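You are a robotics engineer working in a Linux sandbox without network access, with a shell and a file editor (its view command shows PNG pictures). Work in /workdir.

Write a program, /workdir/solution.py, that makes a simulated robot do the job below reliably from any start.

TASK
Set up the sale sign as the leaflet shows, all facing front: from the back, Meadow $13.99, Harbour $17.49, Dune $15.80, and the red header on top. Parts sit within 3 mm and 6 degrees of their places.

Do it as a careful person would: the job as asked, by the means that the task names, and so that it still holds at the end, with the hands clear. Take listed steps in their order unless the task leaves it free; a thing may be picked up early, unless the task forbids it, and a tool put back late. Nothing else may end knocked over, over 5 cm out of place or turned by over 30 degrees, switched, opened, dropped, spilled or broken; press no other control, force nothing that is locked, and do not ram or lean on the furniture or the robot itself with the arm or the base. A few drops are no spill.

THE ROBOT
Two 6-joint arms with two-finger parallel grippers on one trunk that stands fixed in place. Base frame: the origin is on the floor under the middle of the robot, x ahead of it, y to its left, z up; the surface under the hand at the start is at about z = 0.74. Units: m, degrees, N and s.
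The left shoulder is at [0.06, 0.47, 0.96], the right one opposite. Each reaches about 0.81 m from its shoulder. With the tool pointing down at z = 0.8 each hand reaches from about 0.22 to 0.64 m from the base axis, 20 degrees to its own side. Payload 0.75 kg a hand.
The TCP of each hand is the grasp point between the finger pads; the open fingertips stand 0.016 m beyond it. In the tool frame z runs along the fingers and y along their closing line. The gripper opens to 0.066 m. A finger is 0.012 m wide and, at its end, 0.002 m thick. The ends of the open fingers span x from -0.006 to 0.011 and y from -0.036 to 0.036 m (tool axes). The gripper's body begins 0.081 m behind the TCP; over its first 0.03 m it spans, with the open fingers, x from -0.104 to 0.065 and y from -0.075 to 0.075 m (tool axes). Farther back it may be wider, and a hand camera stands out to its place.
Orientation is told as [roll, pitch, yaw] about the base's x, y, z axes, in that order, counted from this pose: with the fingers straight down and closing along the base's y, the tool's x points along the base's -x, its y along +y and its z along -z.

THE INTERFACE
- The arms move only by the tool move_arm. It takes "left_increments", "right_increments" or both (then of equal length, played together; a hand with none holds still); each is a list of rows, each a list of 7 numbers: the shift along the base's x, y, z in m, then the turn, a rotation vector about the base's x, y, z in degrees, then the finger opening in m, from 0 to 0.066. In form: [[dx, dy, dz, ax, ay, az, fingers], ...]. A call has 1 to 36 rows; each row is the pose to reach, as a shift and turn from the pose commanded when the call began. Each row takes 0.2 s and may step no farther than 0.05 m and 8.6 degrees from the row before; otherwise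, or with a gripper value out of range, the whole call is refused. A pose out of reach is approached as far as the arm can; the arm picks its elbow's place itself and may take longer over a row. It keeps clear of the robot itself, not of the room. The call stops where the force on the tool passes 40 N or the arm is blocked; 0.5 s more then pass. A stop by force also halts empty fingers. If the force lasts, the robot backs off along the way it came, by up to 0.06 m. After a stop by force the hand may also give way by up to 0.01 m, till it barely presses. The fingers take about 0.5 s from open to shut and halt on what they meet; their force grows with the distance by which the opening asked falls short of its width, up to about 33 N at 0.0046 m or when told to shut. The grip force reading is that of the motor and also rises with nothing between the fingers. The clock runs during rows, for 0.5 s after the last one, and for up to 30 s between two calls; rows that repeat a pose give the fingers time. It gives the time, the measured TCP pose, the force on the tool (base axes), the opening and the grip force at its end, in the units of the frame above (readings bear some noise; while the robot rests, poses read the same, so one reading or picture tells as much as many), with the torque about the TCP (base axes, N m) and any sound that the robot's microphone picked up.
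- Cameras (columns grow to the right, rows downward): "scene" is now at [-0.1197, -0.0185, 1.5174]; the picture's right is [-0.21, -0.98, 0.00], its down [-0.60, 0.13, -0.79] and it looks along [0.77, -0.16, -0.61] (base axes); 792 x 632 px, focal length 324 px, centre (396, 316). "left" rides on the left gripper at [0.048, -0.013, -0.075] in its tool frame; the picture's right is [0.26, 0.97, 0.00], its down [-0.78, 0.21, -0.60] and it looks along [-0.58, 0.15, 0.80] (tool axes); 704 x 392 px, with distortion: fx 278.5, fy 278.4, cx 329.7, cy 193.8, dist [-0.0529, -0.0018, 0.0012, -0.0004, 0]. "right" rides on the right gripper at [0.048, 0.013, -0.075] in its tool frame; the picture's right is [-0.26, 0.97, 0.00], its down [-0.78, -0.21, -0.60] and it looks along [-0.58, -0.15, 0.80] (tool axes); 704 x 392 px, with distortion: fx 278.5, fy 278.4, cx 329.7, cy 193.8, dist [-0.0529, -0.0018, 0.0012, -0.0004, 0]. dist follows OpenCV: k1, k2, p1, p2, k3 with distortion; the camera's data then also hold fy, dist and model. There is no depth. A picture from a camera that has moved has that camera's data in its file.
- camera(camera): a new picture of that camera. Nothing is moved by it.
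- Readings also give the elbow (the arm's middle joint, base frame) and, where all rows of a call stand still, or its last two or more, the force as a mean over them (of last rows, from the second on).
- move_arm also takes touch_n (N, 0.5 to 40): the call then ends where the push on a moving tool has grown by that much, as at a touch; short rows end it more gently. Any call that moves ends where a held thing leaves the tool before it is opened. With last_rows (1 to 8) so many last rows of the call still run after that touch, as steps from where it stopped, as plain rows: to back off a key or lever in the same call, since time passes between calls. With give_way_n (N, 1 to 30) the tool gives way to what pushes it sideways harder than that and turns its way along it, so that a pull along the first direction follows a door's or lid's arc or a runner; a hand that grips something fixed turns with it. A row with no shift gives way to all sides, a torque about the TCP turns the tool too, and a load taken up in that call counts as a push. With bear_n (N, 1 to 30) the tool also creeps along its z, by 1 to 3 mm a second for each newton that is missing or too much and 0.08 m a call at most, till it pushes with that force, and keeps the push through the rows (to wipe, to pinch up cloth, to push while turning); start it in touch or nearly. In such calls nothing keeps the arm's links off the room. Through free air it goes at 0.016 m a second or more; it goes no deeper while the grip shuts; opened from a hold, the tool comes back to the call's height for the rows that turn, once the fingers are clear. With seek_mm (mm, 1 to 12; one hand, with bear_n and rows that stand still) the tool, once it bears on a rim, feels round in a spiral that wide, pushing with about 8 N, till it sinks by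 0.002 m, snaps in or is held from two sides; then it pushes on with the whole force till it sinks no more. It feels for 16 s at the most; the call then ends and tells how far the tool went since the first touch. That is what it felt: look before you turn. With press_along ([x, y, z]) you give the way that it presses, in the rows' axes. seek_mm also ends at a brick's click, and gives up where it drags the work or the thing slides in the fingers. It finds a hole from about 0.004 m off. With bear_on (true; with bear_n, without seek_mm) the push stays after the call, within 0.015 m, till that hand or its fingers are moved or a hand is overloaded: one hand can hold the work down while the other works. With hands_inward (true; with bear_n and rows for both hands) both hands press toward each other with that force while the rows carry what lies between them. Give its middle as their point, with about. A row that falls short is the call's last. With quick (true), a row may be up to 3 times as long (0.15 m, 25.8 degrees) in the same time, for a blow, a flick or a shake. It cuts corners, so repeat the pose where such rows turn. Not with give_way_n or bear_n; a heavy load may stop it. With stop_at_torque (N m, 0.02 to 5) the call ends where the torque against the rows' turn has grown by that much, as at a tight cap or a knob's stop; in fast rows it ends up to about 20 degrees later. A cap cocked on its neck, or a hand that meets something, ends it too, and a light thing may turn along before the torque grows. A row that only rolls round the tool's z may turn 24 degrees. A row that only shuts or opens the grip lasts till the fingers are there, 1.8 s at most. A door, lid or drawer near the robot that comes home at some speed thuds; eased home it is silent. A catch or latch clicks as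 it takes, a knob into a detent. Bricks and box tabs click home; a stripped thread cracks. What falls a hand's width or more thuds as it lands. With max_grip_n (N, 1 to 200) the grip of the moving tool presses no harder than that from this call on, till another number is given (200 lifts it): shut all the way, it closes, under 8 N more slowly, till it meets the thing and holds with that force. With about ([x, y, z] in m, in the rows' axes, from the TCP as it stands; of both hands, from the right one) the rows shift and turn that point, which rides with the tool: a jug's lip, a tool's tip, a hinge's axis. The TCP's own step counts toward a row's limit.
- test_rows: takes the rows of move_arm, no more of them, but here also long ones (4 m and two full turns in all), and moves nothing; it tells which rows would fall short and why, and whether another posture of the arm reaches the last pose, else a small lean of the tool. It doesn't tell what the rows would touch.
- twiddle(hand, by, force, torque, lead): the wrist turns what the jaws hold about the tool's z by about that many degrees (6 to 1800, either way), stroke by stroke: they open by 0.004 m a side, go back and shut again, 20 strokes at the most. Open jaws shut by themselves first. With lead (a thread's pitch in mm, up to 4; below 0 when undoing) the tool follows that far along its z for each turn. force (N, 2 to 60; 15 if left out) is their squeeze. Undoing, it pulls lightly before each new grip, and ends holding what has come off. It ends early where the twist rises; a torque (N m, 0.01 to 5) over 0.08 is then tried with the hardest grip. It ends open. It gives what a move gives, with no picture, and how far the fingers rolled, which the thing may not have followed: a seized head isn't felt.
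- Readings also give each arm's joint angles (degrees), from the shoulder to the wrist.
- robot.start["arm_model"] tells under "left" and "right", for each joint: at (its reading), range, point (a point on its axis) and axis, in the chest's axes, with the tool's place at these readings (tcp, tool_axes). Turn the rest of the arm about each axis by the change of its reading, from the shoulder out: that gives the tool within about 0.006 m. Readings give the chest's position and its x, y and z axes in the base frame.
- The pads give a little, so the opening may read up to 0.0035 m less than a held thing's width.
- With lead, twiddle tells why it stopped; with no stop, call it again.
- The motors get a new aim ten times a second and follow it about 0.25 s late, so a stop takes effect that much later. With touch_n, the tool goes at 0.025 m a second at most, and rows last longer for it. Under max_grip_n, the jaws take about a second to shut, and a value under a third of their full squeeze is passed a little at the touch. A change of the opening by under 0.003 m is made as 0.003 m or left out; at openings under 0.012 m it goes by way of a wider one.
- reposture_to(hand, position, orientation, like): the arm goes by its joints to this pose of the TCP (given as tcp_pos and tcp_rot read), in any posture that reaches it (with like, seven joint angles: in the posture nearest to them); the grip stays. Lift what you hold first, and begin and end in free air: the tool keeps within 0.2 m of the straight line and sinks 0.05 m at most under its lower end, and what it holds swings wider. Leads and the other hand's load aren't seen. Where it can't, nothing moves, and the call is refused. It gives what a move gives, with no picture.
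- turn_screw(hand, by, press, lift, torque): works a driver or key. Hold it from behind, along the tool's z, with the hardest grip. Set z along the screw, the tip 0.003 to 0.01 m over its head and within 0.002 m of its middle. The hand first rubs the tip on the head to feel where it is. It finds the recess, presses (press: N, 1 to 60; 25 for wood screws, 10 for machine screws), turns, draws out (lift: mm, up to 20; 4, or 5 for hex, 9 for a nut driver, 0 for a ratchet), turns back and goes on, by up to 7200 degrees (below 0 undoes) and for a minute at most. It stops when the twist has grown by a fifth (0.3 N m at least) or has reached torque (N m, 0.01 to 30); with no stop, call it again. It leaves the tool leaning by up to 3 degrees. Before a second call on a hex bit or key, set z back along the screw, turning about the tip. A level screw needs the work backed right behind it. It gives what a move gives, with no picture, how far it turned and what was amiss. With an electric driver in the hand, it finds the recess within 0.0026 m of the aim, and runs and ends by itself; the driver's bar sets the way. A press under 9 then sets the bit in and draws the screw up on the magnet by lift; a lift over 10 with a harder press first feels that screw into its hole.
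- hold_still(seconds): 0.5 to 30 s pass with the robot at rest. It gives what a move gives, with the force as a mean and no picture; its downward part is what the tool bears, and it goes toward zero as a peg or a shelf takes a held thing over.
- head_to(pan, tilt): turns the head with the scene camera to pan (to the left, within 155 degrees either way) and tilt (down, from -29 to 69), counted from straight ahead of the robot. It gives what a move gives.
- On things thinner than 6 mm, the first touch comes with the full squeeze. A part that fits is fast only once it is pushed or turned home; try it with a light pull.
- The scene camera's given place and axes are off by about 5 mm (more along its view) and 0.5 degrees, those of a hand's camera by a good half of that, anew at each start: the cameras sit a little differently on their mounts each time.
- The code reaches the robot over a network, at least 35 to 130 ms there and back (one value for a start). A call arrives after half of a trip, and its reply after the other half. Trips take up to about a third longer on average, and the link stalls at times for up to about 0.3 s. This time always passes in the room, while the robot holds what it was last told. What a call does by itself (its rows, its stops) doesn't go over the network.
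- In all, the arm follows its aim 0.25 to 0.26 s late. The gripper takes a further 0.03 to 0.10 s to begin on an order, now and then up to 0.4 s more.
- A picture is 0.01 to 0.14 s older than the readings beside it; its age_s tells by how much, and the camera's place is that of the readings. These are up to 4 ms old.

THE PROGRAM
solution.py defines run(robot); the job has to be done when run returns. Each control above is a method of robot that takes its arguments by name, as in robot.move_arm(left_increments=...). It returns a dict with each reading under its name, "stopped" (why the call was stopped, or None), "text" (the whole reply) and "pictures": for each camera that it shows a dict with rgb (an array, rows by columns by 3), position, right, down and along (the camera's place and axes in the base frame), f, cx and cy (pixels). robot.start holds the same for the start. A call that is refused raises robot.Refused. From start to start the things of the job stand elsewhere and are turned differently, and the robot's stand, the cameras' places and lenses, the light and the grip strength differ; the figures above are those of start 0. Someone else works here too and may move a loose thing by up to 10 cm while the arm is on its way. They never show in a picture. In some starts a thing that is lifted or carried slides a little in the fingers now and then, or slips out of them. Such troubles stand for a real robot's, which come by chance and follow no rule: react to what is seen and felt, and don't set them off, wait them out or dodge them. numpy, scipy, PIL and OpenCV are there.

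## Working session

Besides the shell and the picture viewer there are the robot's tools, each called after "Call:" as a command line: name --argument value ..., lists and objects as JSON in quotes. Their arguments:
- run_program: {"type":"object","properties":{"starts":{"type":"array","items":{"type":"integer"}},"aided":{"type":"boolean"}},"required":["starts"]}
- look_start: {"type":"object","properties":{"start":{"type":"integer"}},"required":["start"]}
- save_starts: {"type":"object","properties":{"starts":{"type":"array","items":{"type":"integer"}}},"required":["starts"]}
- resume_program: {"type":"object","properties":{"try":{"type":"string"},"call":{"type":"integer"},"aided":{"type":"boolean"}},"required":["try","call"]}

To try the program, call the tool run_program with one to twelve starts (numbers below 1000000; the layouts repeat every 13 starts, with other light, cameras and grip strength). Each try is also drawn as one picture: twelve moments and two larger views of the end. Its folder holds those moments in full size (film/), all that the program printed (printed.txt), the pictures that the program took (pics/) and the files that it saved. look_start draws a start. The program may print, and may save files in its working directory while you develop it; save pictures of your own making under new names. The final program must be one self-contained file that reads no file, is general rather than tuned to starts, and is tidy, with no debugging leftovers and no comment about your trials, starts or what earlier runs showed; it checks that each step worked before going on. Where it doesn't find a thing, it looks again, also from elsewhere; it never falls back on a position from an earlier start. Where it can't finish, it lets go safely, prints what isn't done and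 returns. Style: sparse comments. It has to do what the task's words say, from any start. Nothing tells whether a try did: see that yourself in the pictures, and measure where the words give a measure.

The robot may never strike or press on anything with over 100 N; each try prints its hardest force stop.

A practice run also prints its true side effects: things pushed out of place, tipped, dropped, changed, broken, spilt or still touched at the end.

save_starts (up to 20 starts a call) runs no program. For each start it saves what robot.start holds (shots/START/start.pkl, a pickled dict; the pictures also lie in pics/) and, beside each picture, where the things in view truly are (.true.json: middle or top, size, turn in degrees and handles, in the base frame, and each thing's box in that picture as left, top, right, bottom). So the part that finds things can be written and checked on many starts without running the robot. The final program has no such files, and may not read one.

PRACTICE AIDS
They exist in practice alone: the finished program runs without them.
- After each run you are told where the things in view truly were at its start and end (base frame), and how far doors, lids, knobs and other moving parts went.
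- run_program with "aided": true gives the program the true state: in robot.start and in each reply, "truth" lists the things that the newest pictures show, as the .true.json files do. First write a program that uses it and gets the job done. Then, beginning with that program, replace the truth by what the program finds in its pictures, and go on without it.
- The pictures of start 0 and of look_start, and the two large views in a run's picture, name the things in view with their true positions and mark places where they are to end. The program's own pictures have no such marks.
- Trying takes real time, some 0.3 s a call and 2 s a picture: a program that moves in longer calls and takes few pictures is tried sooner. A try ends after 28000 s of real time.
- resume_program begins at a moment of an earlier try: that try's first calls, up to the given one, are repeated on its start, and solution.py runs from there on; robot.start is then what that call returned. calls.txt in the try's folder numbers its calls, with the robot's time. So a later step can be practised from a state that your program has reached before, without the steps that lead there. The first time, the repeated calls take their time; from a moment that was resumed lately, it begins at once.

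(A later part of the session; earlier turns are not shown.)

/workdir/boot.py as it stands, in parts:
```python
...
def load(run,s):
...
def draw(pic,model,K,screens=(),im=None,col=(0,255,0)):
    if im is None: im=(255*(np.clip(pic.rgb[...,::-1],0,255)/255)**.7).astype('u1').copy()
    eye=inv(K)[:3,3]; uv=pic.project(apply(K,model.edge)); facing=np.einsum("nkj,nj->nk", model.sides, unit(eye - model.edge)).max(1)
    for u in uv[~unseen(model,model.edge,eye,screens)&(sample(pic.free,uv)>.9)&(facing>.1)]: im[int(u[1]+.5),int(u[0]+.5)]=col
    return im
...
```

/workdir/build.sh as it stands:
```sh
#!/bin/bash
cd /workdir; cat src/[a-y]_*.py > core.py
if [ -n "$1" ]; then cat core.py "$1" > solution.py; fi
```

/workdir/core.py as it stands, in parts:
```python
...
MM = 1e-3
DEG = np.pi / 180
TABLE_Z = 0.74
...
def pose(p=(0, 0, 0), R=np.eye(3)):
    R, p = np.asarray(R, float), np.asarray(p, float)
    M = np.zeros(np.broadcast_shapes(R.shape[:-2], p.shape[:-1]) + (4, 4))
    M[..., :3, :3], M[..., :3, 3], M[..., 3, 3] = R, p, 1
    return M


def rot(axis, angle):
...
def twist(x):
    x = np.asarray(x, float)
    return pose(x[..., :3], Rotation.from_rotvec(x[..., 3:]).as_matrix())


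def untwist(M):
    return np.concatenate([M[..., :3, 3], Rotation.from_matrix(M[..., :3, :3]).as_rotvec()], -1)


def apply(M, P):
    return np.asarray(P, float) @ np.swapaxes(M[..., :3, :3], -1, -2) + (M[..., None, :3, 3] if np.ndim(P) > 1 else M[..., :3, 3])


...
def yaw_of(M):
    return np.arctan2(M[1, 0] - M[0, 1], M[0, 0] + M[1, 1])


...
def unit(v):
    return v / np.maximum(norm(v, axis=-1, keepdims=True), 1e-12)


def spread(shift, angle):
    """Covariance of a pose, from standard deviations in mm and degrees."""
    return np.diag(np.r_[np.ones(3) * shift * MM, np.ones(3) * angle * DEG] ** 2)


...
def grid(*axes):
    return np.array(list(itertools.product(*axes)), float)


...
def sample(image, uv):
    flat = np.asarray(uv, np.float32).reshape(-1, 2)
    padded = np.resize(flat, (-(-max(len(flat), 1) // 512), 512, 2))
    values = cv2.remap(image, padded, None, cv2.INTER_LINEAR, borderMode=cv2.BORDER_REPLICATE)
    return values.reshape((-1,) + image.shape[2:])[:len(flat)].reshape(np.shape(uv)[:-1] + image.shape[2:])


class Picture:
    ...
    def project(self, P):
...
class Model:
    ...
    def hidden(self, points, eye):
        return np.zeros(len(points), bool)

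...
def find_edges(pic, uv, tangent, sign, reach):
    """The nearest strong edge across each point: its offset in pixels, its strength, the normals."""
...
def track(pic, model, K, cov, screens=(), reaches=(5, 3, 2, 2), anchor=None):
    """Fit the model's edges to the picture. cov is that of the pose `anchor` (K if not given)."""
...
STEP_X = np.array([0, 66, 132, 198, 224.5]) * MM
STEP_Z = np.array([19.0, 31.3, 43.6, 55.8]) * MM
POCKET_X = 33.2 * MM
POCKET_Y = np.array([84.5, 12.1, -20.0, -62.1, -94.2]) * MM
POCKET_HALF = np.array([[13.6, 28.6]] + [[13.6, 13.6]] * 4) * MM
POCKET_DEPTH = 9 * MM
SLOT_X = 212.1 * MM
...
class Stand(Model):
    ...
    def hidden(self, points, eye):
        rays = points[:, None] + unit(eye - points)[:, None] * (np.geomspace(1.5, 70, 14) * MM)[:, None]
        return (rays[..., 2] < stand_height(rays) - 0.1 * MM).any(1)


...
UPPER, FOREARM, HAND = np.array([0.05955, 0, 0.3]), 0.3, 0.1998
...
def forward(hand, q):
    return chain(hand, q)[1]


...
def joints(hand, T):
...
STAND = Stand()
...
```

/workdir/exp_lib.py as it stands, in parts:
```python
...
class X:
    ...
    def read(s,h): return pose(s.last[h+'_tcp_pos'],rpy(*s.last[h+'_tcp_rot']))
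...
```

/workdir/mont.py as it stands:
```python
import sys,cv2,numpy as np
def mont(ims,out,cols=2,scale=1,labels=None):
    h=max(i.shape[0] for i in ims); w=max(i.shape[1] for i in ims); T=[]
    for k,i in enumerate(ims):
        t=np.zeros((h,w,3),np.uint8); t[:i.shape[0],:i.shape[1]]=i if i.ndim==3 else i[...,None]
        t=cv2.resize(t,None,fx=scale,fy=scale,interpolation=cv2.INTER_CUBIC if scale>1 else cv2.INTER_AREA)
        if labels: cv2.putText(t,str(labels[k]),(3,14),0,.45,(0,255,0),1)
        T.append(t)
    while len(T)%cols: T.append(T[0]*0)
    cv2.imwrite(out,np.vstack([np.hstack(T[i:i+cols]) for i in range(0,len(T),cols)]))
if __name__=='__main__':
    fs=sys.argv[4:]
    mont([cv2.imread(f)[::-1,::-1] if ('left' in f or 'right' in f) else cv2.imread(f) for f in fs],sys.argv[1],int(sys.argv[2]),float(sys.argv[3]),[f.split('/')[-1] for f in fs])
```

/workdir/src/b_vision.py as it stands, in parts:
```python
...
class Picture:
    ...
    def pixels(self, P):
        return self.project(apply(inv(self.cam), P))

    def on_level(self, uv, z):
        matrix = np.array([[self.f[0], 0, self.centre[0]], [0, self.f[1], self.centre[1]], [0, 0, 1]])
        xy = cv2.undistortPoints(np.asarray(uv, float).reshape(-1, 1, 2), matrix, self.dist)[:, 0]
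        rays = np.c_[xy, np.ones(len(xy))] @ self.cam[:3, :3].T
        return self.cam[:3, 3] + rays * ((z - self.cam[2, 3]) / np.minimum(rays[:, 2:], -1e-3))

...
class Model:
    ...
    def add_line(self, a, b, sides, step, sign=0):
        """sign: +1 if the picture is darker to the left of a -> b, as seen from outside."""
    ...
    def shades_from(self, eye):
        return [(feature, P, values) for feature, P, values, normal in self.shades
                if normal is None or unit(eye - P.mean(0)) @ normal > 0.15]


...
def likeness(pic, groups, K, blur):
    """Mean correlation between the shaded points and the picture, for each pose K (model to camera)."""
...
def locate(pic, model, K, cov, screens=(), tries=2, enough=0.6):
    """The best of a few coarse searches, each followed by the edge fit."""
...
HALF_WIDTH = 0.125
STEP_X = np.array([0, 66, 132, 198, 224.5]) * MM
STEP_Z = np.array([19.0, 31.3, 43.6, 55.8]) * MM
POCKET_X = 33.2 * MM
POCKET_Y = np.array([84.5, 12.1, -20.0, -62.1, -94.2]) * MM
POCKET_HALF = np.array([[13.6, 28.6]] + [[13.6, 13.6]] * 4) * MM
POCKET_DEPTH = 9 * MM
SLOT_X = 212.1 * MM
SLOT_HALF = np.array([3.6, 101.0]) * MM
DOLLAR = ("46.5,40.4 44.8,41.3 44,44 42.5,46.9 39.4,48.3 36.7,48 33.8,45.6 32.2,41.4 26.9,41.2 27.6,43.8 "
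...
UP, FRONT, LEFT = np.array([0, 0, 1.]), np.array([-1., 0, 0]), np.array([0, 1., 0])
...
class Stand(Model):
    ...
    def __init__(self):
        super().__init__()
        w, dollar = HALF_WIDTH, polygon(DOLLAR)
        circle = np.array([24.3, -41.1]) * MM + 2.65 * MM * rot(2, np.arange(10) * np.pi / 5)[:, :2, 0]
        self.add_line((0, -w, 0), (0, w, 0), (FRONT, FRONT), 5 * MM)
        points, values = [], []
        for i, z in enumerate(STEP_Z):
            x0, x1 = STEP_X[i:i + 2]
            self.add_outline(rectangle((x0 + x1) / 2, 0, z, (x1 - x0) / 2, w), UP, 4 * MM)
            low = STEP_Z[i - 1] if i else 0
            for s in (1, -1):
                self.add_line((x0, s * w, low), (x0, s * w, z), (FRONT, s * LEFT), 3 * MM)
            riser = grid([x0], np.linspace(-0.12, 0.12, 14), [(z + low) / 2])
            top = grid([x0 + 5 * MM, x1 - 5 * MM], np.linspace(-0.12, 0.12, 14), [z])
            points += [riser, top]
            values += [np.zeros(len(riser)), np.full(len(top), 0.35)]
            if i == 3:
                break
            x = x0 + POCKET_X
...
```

```bash
cd /workdir; cat > t_cal.py <<'EOF'
from core import *
import pickle
from scipy.optimize import least_squares
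np.set_printoptions(precision=2,suppress=True,linewidth=200)
obs=pickle.load(open('obs.pkl','rb')); U=np.r_[[1e3]*3,[1/DEG]*3]
def levers(q):
    u=UPPER[0]*np.cos(q[1])+UPPER[2]*np.sin(q[1]); f=FOREARM*np.cos(q[1]+q[2]); h=HAND*(np.cos(q[1]+q[2])*np.cos(q[4])-np.sin(q[1]+q[2])*np.sin(q[4])*np.cos(q[3])); return u,f,h
# camera pose from the truth of everything in view
meas=[]
for s,h,tool,mount,o in obs:
    o=[x for x in o if x[0]!='S']
    if len(o)<2: continue
    def res(x):
        cam=tool@twist(x)@mount; r=[]
        for k,M,f in o:
            cov=inv(f.info+np.eye(6))+spread(.35,.35); r.append(np.linalg.cholesky(inv(cov)).T@untwist(inv(f.K)@inv(cam)@M))
        return np.concatenate(r)
    z=least_squares(res,np.zeros(6),loss='soft_l1',x_scale=1/U); meas.append((s,h,tool,z.x,inv(z.jac.T@z.jac),mount,o))
for s in(0,1):
  for h in('left','right'):
    A=[m for m in meas if m[:2]==(s,h)]
    def model(p,T,kind):
        q=joints(h,T); d=np.zeros(6); u,f,hh=levers(q)
        if 'j' in kind: d=p[:6]*DEG
        if 's' in kind: d=d+np.array([0,p[12]*(u+.7*f+.15*hh-.4),p[13]*(f+.6*hh-.3),0,p[14]*hh,0])*DEG*3
        if 'g' in kind: d=d+p[15:21]*(q-[0,.6,-.2,0,1,0])*DEG
        return forward(h,q+d)@twist(p[6:12]/U*('t' in kind))
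    for kind in('t','j','jt','jts','jtg'):
        def err(p): return np.array([untwist(inv(T@twist(x))@model(p,T,kind)) for _,_,T,x,C,_,_ in A])
        W=[np.linalg.cholesky(inv(m[4]+spread(.3,.1))).T for m in A]
        z=least_squares(lambda p:np.r_[np.concatenate([w@e for w,e in zip(W,err(p))]),p/3],np.zeros(21),loss='soft_l1')
        print(s,h,len(A),kind,'cost %.0f'%z.cost,'rms',np.median(np.abs(err(z.x)*U),0)*1.48,'j',z.x[:6],'t',z.x[6:12],z.x[12:15] if 's' in kind else z.x[15:] if 'g' in kind else '')
        if kind=='jt': best=z.x
    if s==0:
        Ss=[model(best,T,'jt')@mount@f.K for ss,hh,T,mount,o in obs if (ss,hh)==(s,h) for k,M,f in o if k=='S']; v=np.array([untwist(S)*U for S in Ss]); print('   stand',np.median(v,0),v.std(0))
EOF
python3 t_cal.py
```

```text
0 left 25 t cost 166 rms [1.15 1.62 1.26 0.6  0.32 0.48] j [0. 0. 0. 0. 0. 0.] t [-2.51  2.41  0.88  0.98  1.19  1.19] 
0 left 25 j cost 134 rms [3.   1.2  0.79 0.34 1.23 0.19] j [ 0.62  0.53 -0.93 -1.37  0.72  2.39] t [0. 0. 0. 0. 0. 0.] 
0 left 25 jt cost 61 rms [0.94 1.   0.63 0.34 0.41 0.23] j [ 0.53  0.4  -0.43 -1.25  0.63  1.09] t [-3.67  0.06 -1.03  0.19  0.38  1.09] 
0 left 25 jts cost 60 rms [0.92 1.04 0.73 0.34 0.31 0.23] j [ 0.51  0.38 -0.43 -1.24  0.59  1.08] t [-3.62  0.23 -0.74  0.18  0.41  1.08] [-0.08  0.06  0.41]
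0 left 25 jtg cost 44 rms [0.83 0.5  0.62 0.28 0.3  0.18] j [ 0.3   0.46 -0.64 -1.22  0.76  1.03] t [-3.24  0.49 -0.73  0.23  0.46  1.05] [-0.31  0.04  0.05 -0.43 -0.15 -0.3 ]
   stand [ 470.71 -110.92  743.57    0.11    0.6     0.15] [0.54 0.69 0.8  0.14 0.13 0.02]
0 right 24 t cost 384 rms [1.59 3.16 2.03 0.71 0.82 0.56] j [0. 0. 0. 0. 0. 0.] t [-1.73  0.08  0.59  1.94  1.13 -3.32] 
0 right 24 j cost 162 rms [2.78 1.2  1.51 0.31 0.57 0.29] j [ 0.54  0.84 -1.55 -1.77  2.15 -2.02] t [0. 0. 0. 0. 0. 0.] 
0 right 24 jt cost 94 rms [0.91 1.41 1.13 0.32 0.29 0.19] j [ 0.31  0.6  -0.82 -1.82  1.59 -1.08] t [-3.71  2.12 -0.71 -0.    0.39 -1.05] 
0 right 24 jts cost 81 rms [1.1  1.19 0.83 0.28 0.21 0.21] j [ 0.32  0.82 -0.97 -1.76  1.61 -1.09] t [-3.72  1.8  -2.16  0.02  0.23 -1.06] [-0.47  0.12 -0.14]
0 right 24 jtg cost 56 rms [0.93 0.57 0.96 0.37 0.28 0.18] j [ 0.58  0.9  -1.19 -1.74  1.55 -1.05] t [-2.94  0.73 -1.97  0.01  0.38 -1.04] [-0.46 -0.06  0.28 -0.06  0.14 -0.24]
   stand [ 469.71 -109.71  743.78    0.07    0.56   -0.06] [0.58 1.01 1.14 0.13 0.2  0.08]
1 left 25 t cost 127 rms [0.87 0.99 0.98 0.45 0.64 0.25] j [0. 0. 0. 0. 0. 0.] t [-0.28  0.6   0.45 -0.07  1.05 -5.32] 
1 left 25 j cost 108 rms [2.4  0.97 0.47 0.36 1.14 0.22] j [-0.01  0.42 -0.8  -0.03  1.1  -5.23] t [0. 0. 0. 0. 0. 0.] 
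1 left 25 jt cost 54 rms [0.56 0.69 0.81 0.39 0.57 0.24] j [-0.08  0.25 -0.4   0.15  1.01 -2.72] t [-2.29 -0.15  0.01  0.26  0.33 -2.72] 
1 left 25 jts cost 53 rms [0.61 0.76 0.77 0.39 0.51 0.25] j [-0.1   0.24 -0.46  0.17  1.01 -2.73] t [-2.17  0.01  0.25  0.27  0.36 -2.73] [ 0.07 -0.25  0.35]
1 left 25 jtg cost 43 rms [0.37 0.65 0.5  0.33 0.46 0.16] j [-0.23  0.16 -0.55  0.22  1.22 -2.75] t [-1.95  0.13  1.04  0.32  0.44 -2.75] [-0.16  0.22  0.11 -0.42 -0.17 -0.07]
1 right 22 t cost 846 rms [3.46 3.22 1.74 1.98 1.63 1.88] j [0. 0. 0. 0. 0. 0.] t [-3.59  5.37 -1.26  3.65 -2.79 -3.32] 
1 right 22 j cost 149 rms [2.28 1.85 1.95 0.38 0.65 0.23] j [ 2.44  0.15 -0.14 -5.89 -1.17  2.1 ] t [0. 0. 0. 0. 0. 0.] 
1 right 22 jt cost 113 rms [1.75 1.31 1.38 0.28 0.37 0.17] j [ 2.06  0.43 -0.15 -5.84 -1.35  0.91] t [-1.17  3.49 -2.54  0.08  0.17  0.89] 
1 right 22 jts cost 102 rms [1.61 1.27 1.62 0.24 0.28 0.16] j [ 2.07  0.16  0.02 -5.86 -1.38  0.92] t [-1.37  3.64 -0.83  0.1   0.35  0.89] [ 0.66 -0.85  0.2 ]
1 right 22 jtg cost 103 rms [1.61 1.25 1.62 0.28 0.31 0.14] j [ 2.1  -0.01  0.23 -5.86 -1.46  0.92] t [-1.52  3.46 -0.01  0.13  0.45  0.89] [-0.    0.62  0.06  0.15 -0.14  0.07]
```

```bash
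cd /workdir; cat > t_scale.py <<'EOF'
from boot import *
from scipy.optimize import least_squares
import core
obs=pickle.load(open('obs.pkl','rb')); U=np.r_[[1e3]*3,[1/DEG]*3]
A=[(T@m,o) for s,h,T,m,o in obs if s==0 and any(k=='S' and f.count>600 for k,M,f in o) and len(o)>2]
def res(p):
    S=pose((.47,-.11,.743))@twist(p[:6]/U); r=[]
    for i,(cam,o) in enumerate(A):
        cam=cam@twist(p[7+6*i:13+6*i]/U)
        for k,M,f in o:
            K=f.K.copy()
            if k=='S': K[:3,3]*=1+p[6]/100; M=S; cov=inv(f.info+np.eye(6))+spread(.1,.05)
            else: cov=inv(f.info+np.eye(6))+spread(.35,.35)
            r.append(np.linalg.cholesky(inv(cov)).T@untwist(inv(K)@inv(cam)@M))
    return np.concatenate(r)
z=least_squares(res,np.zeros(7+6*len(A)),loss='soft_l1'); print(len(A),z.x[:7],np.sqrt(np.diag(inv(z.jac.T@z.jac)))[:7])
# bias of single cubes along the ray
d=[]
for i,(cam,o) in enumerate(A):
    cam=cam@twist(z.x[7+6*i:13+6*i]/U)
    for k,M,f in o:
        if k!='S': d.append([k.isdigit(),norm(f.K[:3,3])/norm((inv(cam)@M)[:3,3])-1,*(untwist(inv(M)@cam@f.K)*U)])
d=np.array(d,float); d[:,1]*=100
for t in(1,0): print(np.median(d[d[:,0]==t],0),d[d[:,0]==t].std(0))
EOF
python3 t_scale.py
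```

```text
15 [ 0.85  0.03  0.69  0.03  0.6   0.03 -0.26] [0.14 0.15 0.26 0.04 0.08 0.03 0.09]
[ 1.   -0.14 -0.12  0.08  0.32 -0.26 -0.53 -0.23] [0.   0.53 0.63 0.82 1.07 0.57 0.41 0.51]
[ 0.    0.73  1.02 -1.41 -1.66 -0.33 -0.53  0.49] [0.   1.16 3.06 2.6  2.48 0.49 0.95 0.36]
```

```bash
cd /workdir; cat > t_stand2.py <<'EOF'
from boot import *
from scipy.optimize import least_squares
obs=pickle.load(open('obs.pkl','rb')); U=np.r_[[1e3]*3,[1/DEG]*3]
pics=load('009',0)+load('009',1); data=[]; S={0:pose((.4708,-.11,.7437))}
P=STAND.edge; step=np.clip(np.searchsorted(STEP_X,P[:,0]+1e-4)-1,0,3)
names=['bottom z']+[f'z{i}' for i in range(4)]+[f'x{i}' for i in range(1,5)]+['pocket x','pocket hx','depth','slot x','slot hx','dollar x','half w','pocket hy','slot hy']
def basis():
    B=np.zeros((len(names),len(P),3)); ix=names.index
    lev=np.array([np.argmin(np.abs(STEP_Z-p[2])) for p in P]); on=np.abs(P[:,2]-STEP_Z[lev])<.5*MM
    floor=(np.abs(P[:,2]-(STEP_Z[step]-POCKET_DEPTH))<.1*MM)&(np.abs(P[:,1])<.12)
    B[0,P[:,2]<1e-6,2]=1
    for i in range(4): B[1+i,(on&(lev==i))|(floor&(step==i)),2]=1
    for i in range(1,5): B[4+i,np.abs(P[:,0]-STEP_X[i])<1e-5,0]=1
    inner=(np.abs(P[:,1])<.124)&(np.abs(P[:,0,None]-STEP_X).min(1)>1e-4); pk=inner&(STAND.sign==0)&(step<3); sl=inner&(step==3); do=STAND.sign!=0
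    B[ix('pocket x'),pk,0]=1; B[ix('pocket hx'),pk,0]=np.sign(P[pk,0]-STEP_X[step[pk]]-POCKET_X); B[ix('depth'),floor,2]=-1
    B[ix('slot x'),sl,0]=1; B[ix('slot hx'),sl,0]=np.sign(P[sl,0]-SLOT_X); B[ix('dollar x'),do,0]=1; B[ix('half w'),np.abs(P[:,1])>.1249,1]=np.sign(P[np.abs(P[:,1])>.1249,1])
    near=POCKET_Y[np.argmin(np.abs(P[:,1,None]-POCKET_Y)-POCKET_HALF[:,1],1)]; B[ix('pocket hy'),pk,1]=np.sign(P[pk,1]-near[pk]); B[ix('slot hy'),sl,1]=np.sign(P[sl,1])
    for i in (1,2): B[4+i,(pk|do)&(step==i),0]=1
    return B*MM
B=basis()
for pic,(s,h,T,m,o) in zip(pics,obs):
    st=[f for k,M,f in o if k=='S']; o=[x for x in o if x[0]!='S']
    if not st or st[0].count<500 or len(o)<2: continue
    K=st[0].K; eye=inv(K)[:3,3]; uv=pic.project(apply(K,P)); keep=(np.einsum("nkj,nj->nk",STAND.sides,unit(eye-P)).max(1)>.12)&(sample(pic.free,uv)>.99); keep[keep]=~STAND.hidden(P[keep],eye)
    t=unit(pic.project(apply(K,P[keep]+1e-4*STAND.along[keep]))-uv[keep]); off,g,n=find_edges(pic,uv[keep],t,STAND.sign[keep],2.5)
    data.append((pic,K,keep,uv[keep]+n*off[:,None],n,np.clip(g/8-.2,0,1),o))
N=len(names)
def res(p):
    Sp=pose((.4708+p[N]*MM,-.11+p[N+1]*MM,.7437),rot(2,p[N+2]*DEG)); Q=P+np.tensordot(p[:N],B,1); r=[p[:N]/5]
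    for i,(pic,K,keep,q,n,w,o) in enumerate(data):
        K=K@twist(p[N+3+6*i:N+9+6*i]/U); r.append(((pic.project(apply(K,Q[keep]))-q)*n).sum(1)*w*1.5); cam=Sp@inv(K)
        for k,M,f in o: r.append(np.linalg.cholesky(inv(inv(f.info+np.eye(6))+spread(.35,.6))).T@untwist(inv(f.K)@inv(cam)@M))
    return np.concatenate(r)
z=least_squares(res,np.zeros(N+3+6*len(data)),loss='cauchy',max_nfev=25); sd=np.sqrt(np.diag(inv(z.jac.T@z.jac)))
print(len(data),z.x[N:N+3]); print([f'{a} {b:.2f}±{c:.2f}' for a,b,c in zip(names,z.x,sd)])
EOF
python3 t_stand2.py
```

```text
15 [ 0.34 -0.04  0.01]
['bottom z -1.07±0.20', 'z0 -1.18±0.18', 'z1 -1.25±0.18', 'z2 -1.53±0.18', 'z3 -2.18±0.19', 'x1 -0.16±0.04', 'x2 -0.24±0.06', 'x3 -0.18±0.11', 'x4 -0.46±0.17', 'pocket x 0.01±0.03', 'pocket hx -0.15±0.02', 'depth -0.49±0.04', 'slot x 0.07±0.15', 'slot hx -0.09±0.05', 'dollar x -0.04±0.04', 'half w 0.03±0.04', 'pocket hy -0.08±0.01', 'slot hy 0.21±0.30']
```

```bash
cd /workdir; python3 - <<'EOF'
import re
s=open('src/b_vision.py').read()
s=s.replace("STEP_X = np.array([0, 66, 132, 198, 224.5]) * MM","STEP_X = np.array([0, 65.9, 131.8, 197.8, 224]) * MM")
s=s.replace("STEP_Z = np.array([19.0, 31.3, 43.6, 55.8]) * MM","STEP_Z = np.array([21.7, 33.8, 45.8, 57.6]) * MM\nFOOT_Z = 2.6 * MM")
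s=s.replace("[[13.6, 28.6]] + [[13.6, 13.6]] * 4","[[13.5, 28.5]] + [[13.5, 13.5]] * 4").replace("POCKET_DEPTH = 9 * MM","POCKET_DEPTH = 8.3 * MM").replace("np.array([3.6, 101.0])","np.array([3.5, 101.0])")
s=s.replace("self.add_line((0, -w, 0), (0, w, 0), (FRONT, FRONT), 5 * MM)","self.add_line((0, -w, FOOT_Z), (0, w, FOOT_Z), (FRONT, FRONT), 5 * MM)").replace("if i else 0\n","if i else FOOT_Z\n")
open('src/b_vision.py','w').write(s)
EOF
./build.sh; cat > t_scene.py <<'EOF'
from boot import *
pic=Picture(pickle.load(open('runs/009_start0/log.pkl','rb'))[0]['pic'])
c=np.array([(335,126),(703,92),(375,389),(725,343)])/3+[180,220]-1/3
b=pic.on_level(c[2:],.742); print('bottom',b*1e3)
for k in(0,1):
    r=pic.on_level(c[k:k+1],.742)[0]-pic.cam[:3,3]; print('ray',[(pic.cam[:3,3]+r*(x-pic.cam[0,3])/r[0])*1e3 for x in(.78,.8,.82,.84)])
print('table edge',pic.on_level(np.array([(500,838),(1199,690),(0,330),(1100,205)])/3+[180,220],.74))
def stand_guess(pic):
    xy=grid(np.arange(.25,.72,.012),np.arange(-.45,.45,.012),[TABLE_Z]); g=STAND.shades_from(None); g=[(f,P[::3],v[::3]) for f,P,v in g]
    Ms=np.concatenate([pose(xy,rot(2,a*DEG)) for a in(-24,-12,0,12,24)]); sc=np.concatenate([likeness(pic,g,inv(pic.cam)@M,2) for M in np.array_split(Ms,20)])
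    return Ms[sc.argmax()],sc.max()
ims=[]
for s in range(13):
    pic=Picture(pickle.load(open(f'shots/{s}/start.pkl','rb'))['pictures']['scene']); t=time.time(); M,sc=stand_guess(pic)
    f=locate(pic,STAND,inv(pic.cam)@M,spread(np.array([8,8,1]),np.array([.2,.2,4]))); S=pic.cam@f.K
    print(s,'%.2f %.2f %.1fs'%(sc,f.support,time.time()-t),S[:3,3]*1e3,(yaw_of(S)/DEG).round(1))
    im=draw(pic,STAND,f.K); Lf=np.array([[.275,.185,0],[.275,-.185,0],[.35,-.185,.265],[.35,.185,.265]]); cv2.polylines(im,[pic.pixels(apply(S,Lf)).round().astype('i4')],True,(0,0,255))
    u=pic.pixels(apply(S,[.2,0,.06])).astype(int); ims.append(im[max(0,u[1]-120):u[1]+110,max(0,u[0]-170):u[0]+170])
mont(ims,'v/a.png',5)
EOF
python3 t_scene.py
```

```text
bottom [[ 740.24  121.18  742.  ]
 [ 734.59 -293.91  742.  ]]
ray [array([ 780.  ,  106.75, 1057.96]), array([ 800.  ,  109.53, 1047.75]), array([ 820.  ,  112.31, 1037.54]), array([ 840.  ,  115.1 , 1027.32])]
ray [array([ 780.  , -267.02, 1056.21]), array([ 800.  , -272.54, 1045.96]), array([ 820.  , -278.07, 1035.71]), array([ 840.  , -283.59, 1025.46])]
table edge [[ 0.22  0.02  0.74]
 [ 0.22 -0.57  0.74]
 [ 0.94  0.57  0.74]
 [ 0.92 -0.92  0.74]]
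0 0.76 0.93 0.4s [ 474.96 -103.13  733.49] -0.0
1 0.70 0.89 0.3s [ 476.81 -111.03  738.57] 0.4
2 0.69 0.87 0.2s [468.93  91.33 742.71] -0.2
3 0.75 0.94 0.4s [ 477.97 -111.2   739.14] 0.3
4 0.67 0.91 0.3s [ 476.75 -109.18  741.56] 0.3
5 0.62 0.95 0.3s [ 469.46 -107.09  744.45] 0.3
6 0.56 0.87 0.3s [ 481.83 -107.3   742.58] -0.2
7 0.78 0.94 0.3s [ 471.44 -111.72  735.75] -0.0
8 0.72 0.96 0.2s [ 474.75 -105.39  747.26] -0.1
9 0.67 0.90 0.3s [ 474.51 -108.52  736.83] 0.4
10 0.68 0.88 0.3s [ 482.81 -106.86  742.86] 0.9
11 0.65 0.89 0.3s [ 474.4  -116.14  743.08] -0.3
12 0.63 0.88 0.4s [ 469.18 -116.16  738.7 ] 0.2
```

View /workdir/v/a.png

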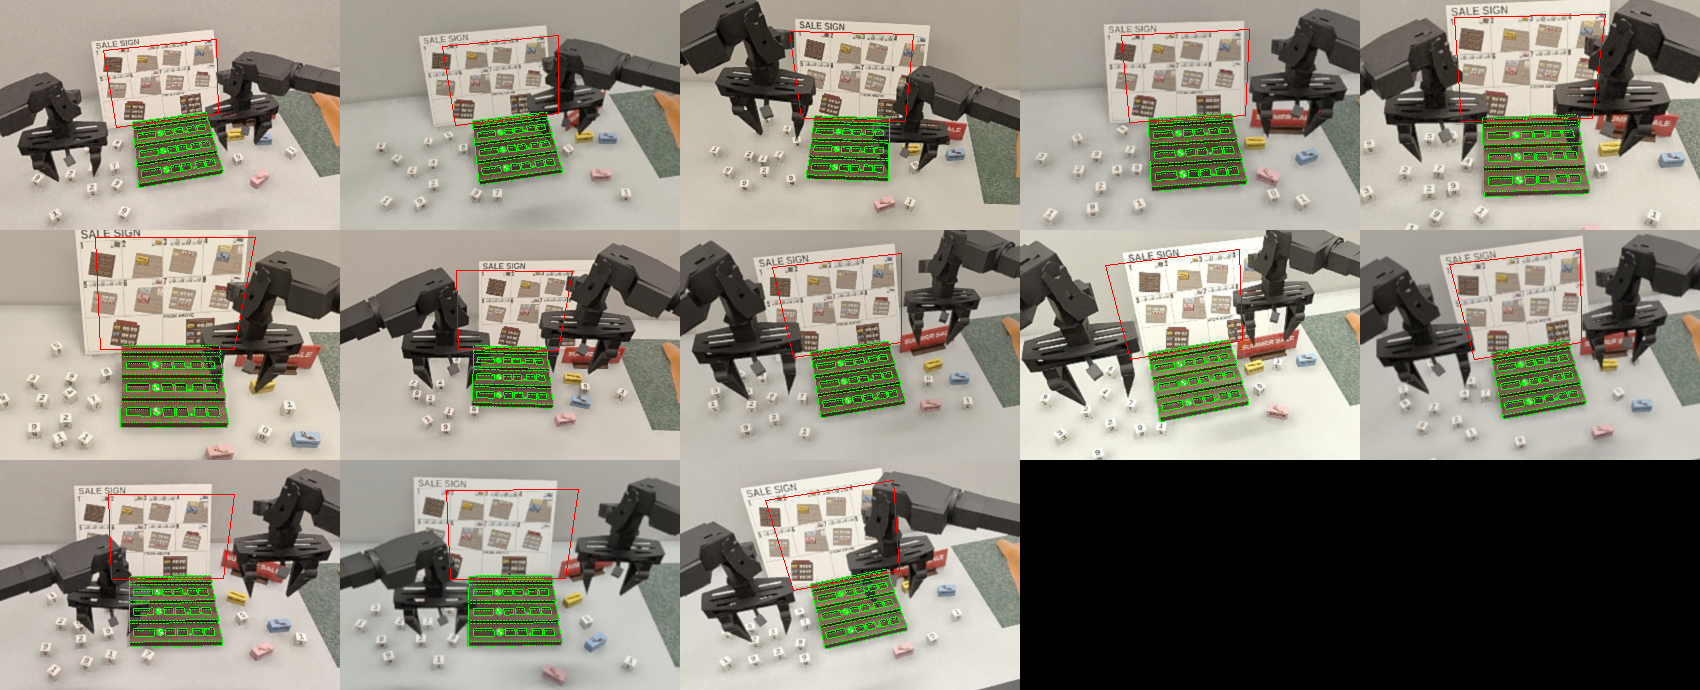

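```bash
cd /workdir; cat > t_leaf.py <<'EOF'
from boot import *
from scipy.optimize import least_squares
pic=Picture(pickle.load(open('runs/009_start0/log.pkl','rb'))[0]['pic'])
f=locate(pic,STAND,inv(pic.cam)@pose((.475,-.103,.735)),spread(4,1)); pic.cam=pose((.471,-.11,.74))@inv(track(pic,STAND,f.K,spread(10,.3)).K)
c=np.array([(335,126),(703,92),(375,389),(725,343)])/3+[180,220]-1/3
def M(p): return pose((p[0],p[1],.741),rot(2,p[2])@rot(1,p[3]))
def C(p): return np.array([[0,p[4],p[5]],[0,-p[4],p[5]],[0,p[4],0],[0,-p[4],0]])
z=least_squares(lambda p:(pic.pixels(apply(M(p),C(p)))-c).ravel(),[.74,-.1,0,.3,.2,.3]); print(z.x*[1e3,1e3,1/DEG,1/DEG,2e3,1e3],z.fun)
P=grid([0],np.arange(.23,-.231,-.004),np.arange(.32,-.001,-.004)); im=sample(pic.grey,pic.pixels(apply(M(z.x),P))).reshape(116,-1).T
cv2.imwrite('v/a.png',cv2.resize(im,None,fx=6,fy=6))
P=grid([0],np.arange(.2,-.201,-.02),np.arange(.28,.019,-.02)); a=sample(cv2.GaussianBlur(pic.grey,(0,0),1.6),pic.pixels(apply(M(z.x),P))).reshape(21,-1).T
a=1-a/np.percentile(a,95); print('\n'.join(''.join(str(int(v)) for v in r) for r in np.clip(np.round(a/a.max()*9),0,9)))
EOF
python3 t_leaf.py
```

```text
[742.3  -94.23   0.03  28.85 420.85 303.54] [ 0.26 -0.13  0.15  0.09 -0.24  0.32 -0.19 -0.29]
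133313320000000000000
100033000331322300032
028630033101543004552
159940067633664006763
168821166633562016663
222223111332222311122
112111033421421104410
125541055632554105530
156631166643553015520
112311123432232111211
100167610011126664000
100188741110128885001
111288821111129885001
111256721121127775111[ WARN:0@0.792] global loadsave.cpp:1063 imwrite_ Unsupported depth image for selected encoder is fallbacked to CV_8U.
```

```bash
cd /workdir && ls -la . src runs && cat build.sh && wc -l src/*
```

```text
.:
total 752080
drwxr-xr-x  8 agent agent      4096 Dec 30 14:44 .
drwxr-xr-x 22 root  root       4096 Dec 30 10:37 ..
-rw-r--r--  1 agent agent 320566442 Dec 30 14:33 boot.pkl
-rw-r--r--  1 agent agent      3768 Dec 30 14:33 boot.py
-rw-r--r--  1 agent agent 350083223 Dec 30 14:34 boot2.pkl
-rw-r--r--  1 agent agent      2882 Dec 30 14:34 boot2.py
-rw-r--r--  1 agent agent      1608 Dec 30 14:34 boot3.py
-rwxr-xr-x  1 agent agent       110 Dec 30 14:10 build.sh
-rw-r--r--  1 agent agent     34140 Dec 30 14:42 core.py
-rw-r--r--  1 agent agent       922 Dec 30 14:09 dollar.py
-rw-r--r--  1 agent agent       744 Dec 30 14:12 e1.py
-rw-r--r--  1 agent agent      1712 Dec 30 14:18 e2.py
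-rw-r--r--  1 agent agent      1922 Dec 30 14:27 e3.py
-rw-r--r--  1 agent agent      2774 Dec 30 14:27 exp_lib.py
-rw-r--r--  1 agent agent      1894 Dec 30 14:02 fing.pkl
-rw-r--r--  1 agent agent      1835 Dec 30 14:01 fing.py
-rw-r--r--  1 agent agent      2661 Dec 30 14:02 fing2.py
-rw-r--r--  1 agent agent    371167 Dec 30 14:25 frD.pkl
-rw-r--r--  1 agent agent       271 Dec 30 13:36 geo.py
-rw-r--r--  1 agent agent      1196 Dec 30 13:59 ik.py
-rw-r--r--  1 agent agent       936 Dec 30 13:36 kin.py
-rw-r--r--  1 agent agent      1697 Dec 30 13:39 lib0.py
-rw-r--r--  1 agent agent  18764103 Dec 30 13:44 log_a.pkl
-rw-r--r--  1 agent agent  38155606 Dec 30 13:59 log_b.pkl
-rw-r--r--  1 agent agent  41472092 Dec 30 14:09 log_c.pkl
-rw-r--r--  1 agent agent       828 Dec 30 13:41 mont.py
-rw-r--r--  1 agent agent    257820 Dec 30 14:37 obs.pkl
drwxr-xr-x  2 agent agent      4096 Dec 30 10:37 pics
drwxr-xr-x 13 agent agent      4096 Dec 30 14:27 runs
drwxr-xr-x 15 agent agent      4096 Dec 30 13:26 shots
-rw-r--r--  1 agent agent      1219 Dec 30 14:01 sign0.pkl
-rw-r--r--  1 agent agent      1341 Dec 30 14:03 sign1.pkl
-rw-r--r--  1 agent agent      1341 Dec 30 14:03 sign2.pkl
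-rw-r--r--  1 agent agent      3288 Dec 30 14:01 signfit.py
-rw-r--r--  1 agent agent      3579 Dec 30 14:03 signfit2.py
-rw-r--r--  1 agent agent      2454 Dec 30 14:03 signfit3.py
-rw-r--r--  1 agent agent     27114 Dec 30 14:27 solution.py
drwxr-xr-x  2 agent agent      4096 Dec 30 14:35 src
drwxr-xr-x  3 agent agent      4096 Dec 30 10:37 start0
-rw-r--r--  1 agent agent      2082 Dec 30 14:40 t_cal.py
-rw-r--r--  1 agent agent      2215 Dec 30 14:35 t_det.py
-rw-r--r--  1 agent agent       753 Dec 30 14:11 t_err.py
-rw-r--r--  1 agent agent      1779 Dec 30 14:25 t_fr.py
-rw-r--r--  1 agent agent      1807 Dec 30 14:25 t_fr2.py
-rw-r--r--  1 agent agent      1654 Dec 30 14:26 t_fr3.py
-rw-r--r--  1 agent agent      1087 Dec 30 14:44 t_leaf.py
-rw-r--r--  1 agent agent      1153 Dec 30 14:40 t_scale.py
-rw-r--r--  1 agent agent      1490 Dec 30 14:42 t_scene.py
-rw-r--r--  1 agent agent      1552 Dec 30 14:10 t_sign.py
-rw-r--r--  1 agent agent      2761 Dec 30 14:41 t_stand2.py
-rw-r--r--  1 agent agent    190440 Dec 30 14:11 true.pkl
drwxr-xr-x  2 agent agent      4096 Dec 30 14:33 v
-rw-r--r--  1 agent agent      1496 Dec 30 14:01 vis0.py

runs:
total 52
drwxr-xr-x 13 agent agent 4096 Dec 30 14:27 .
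drwxr-xr-x  8 agent agent 4096 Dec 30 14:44 ..
drwxr-xr-x  3 agent agent 4096 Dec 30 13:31 002_start3
drwxr-xr-x  4 agent agent 4096 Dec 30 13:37 003_start0
drwxr-xr-x  4 agent agent 4096 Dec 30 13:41 004_start0
drwxr-xr-x  4 agent agent 4096 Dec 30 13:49 005_start0
drwxr-xr-x  4 agent agent 4096 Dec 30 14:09 006_start0
drwxr-xr-x  4 agent agent 4096 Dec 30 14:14 007_start0
drwxr-xr-x  4 agent agent 4096 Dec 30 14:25 008_start0
drwxr-xr-x  4 agent agent 4096 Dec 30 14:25 008_start1
drwxr-xr-x  4 agent agent 4096 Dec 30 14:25 008_start7
drwxr-xr-x  4 agent agent 4096 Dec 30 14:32 009_start0
drwxr-xr-x  4 agent agent 4096 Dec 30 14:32 009_start1

src:
total 52
drwxr-xr-x 2 agent agent  4096 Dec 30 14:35 .
drwxr-xr-x 8 agent agent  4096 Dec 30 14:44 ..
-rw-r--r-- 1 agent agent  2157 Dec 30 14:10 a_base.py
-rw-r--r-- 1 agent agent 17345 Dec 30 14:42 b_vision.py
-rw-r--r-- 1 agent agent  2955 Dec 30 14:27 c_kin.py
-rw-r--r-- 1 agent agent  4665 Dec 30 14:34 d_prints.py
-rw-r--r-- 1 agent agent  7018 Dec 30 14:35 e_parts.py
#!/bin/bash
cd /workdir; cat src/[a-y]_*.py > core.py
if [ -n "$1" ]; then cat core.py "$1" > solution.py; fi
   83 src/a_base.py
  359 src/b_vision.py
   63 src/c_kin.py
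   55 src/d_prints.py
  148 src/e_parts.py
  708 total
```

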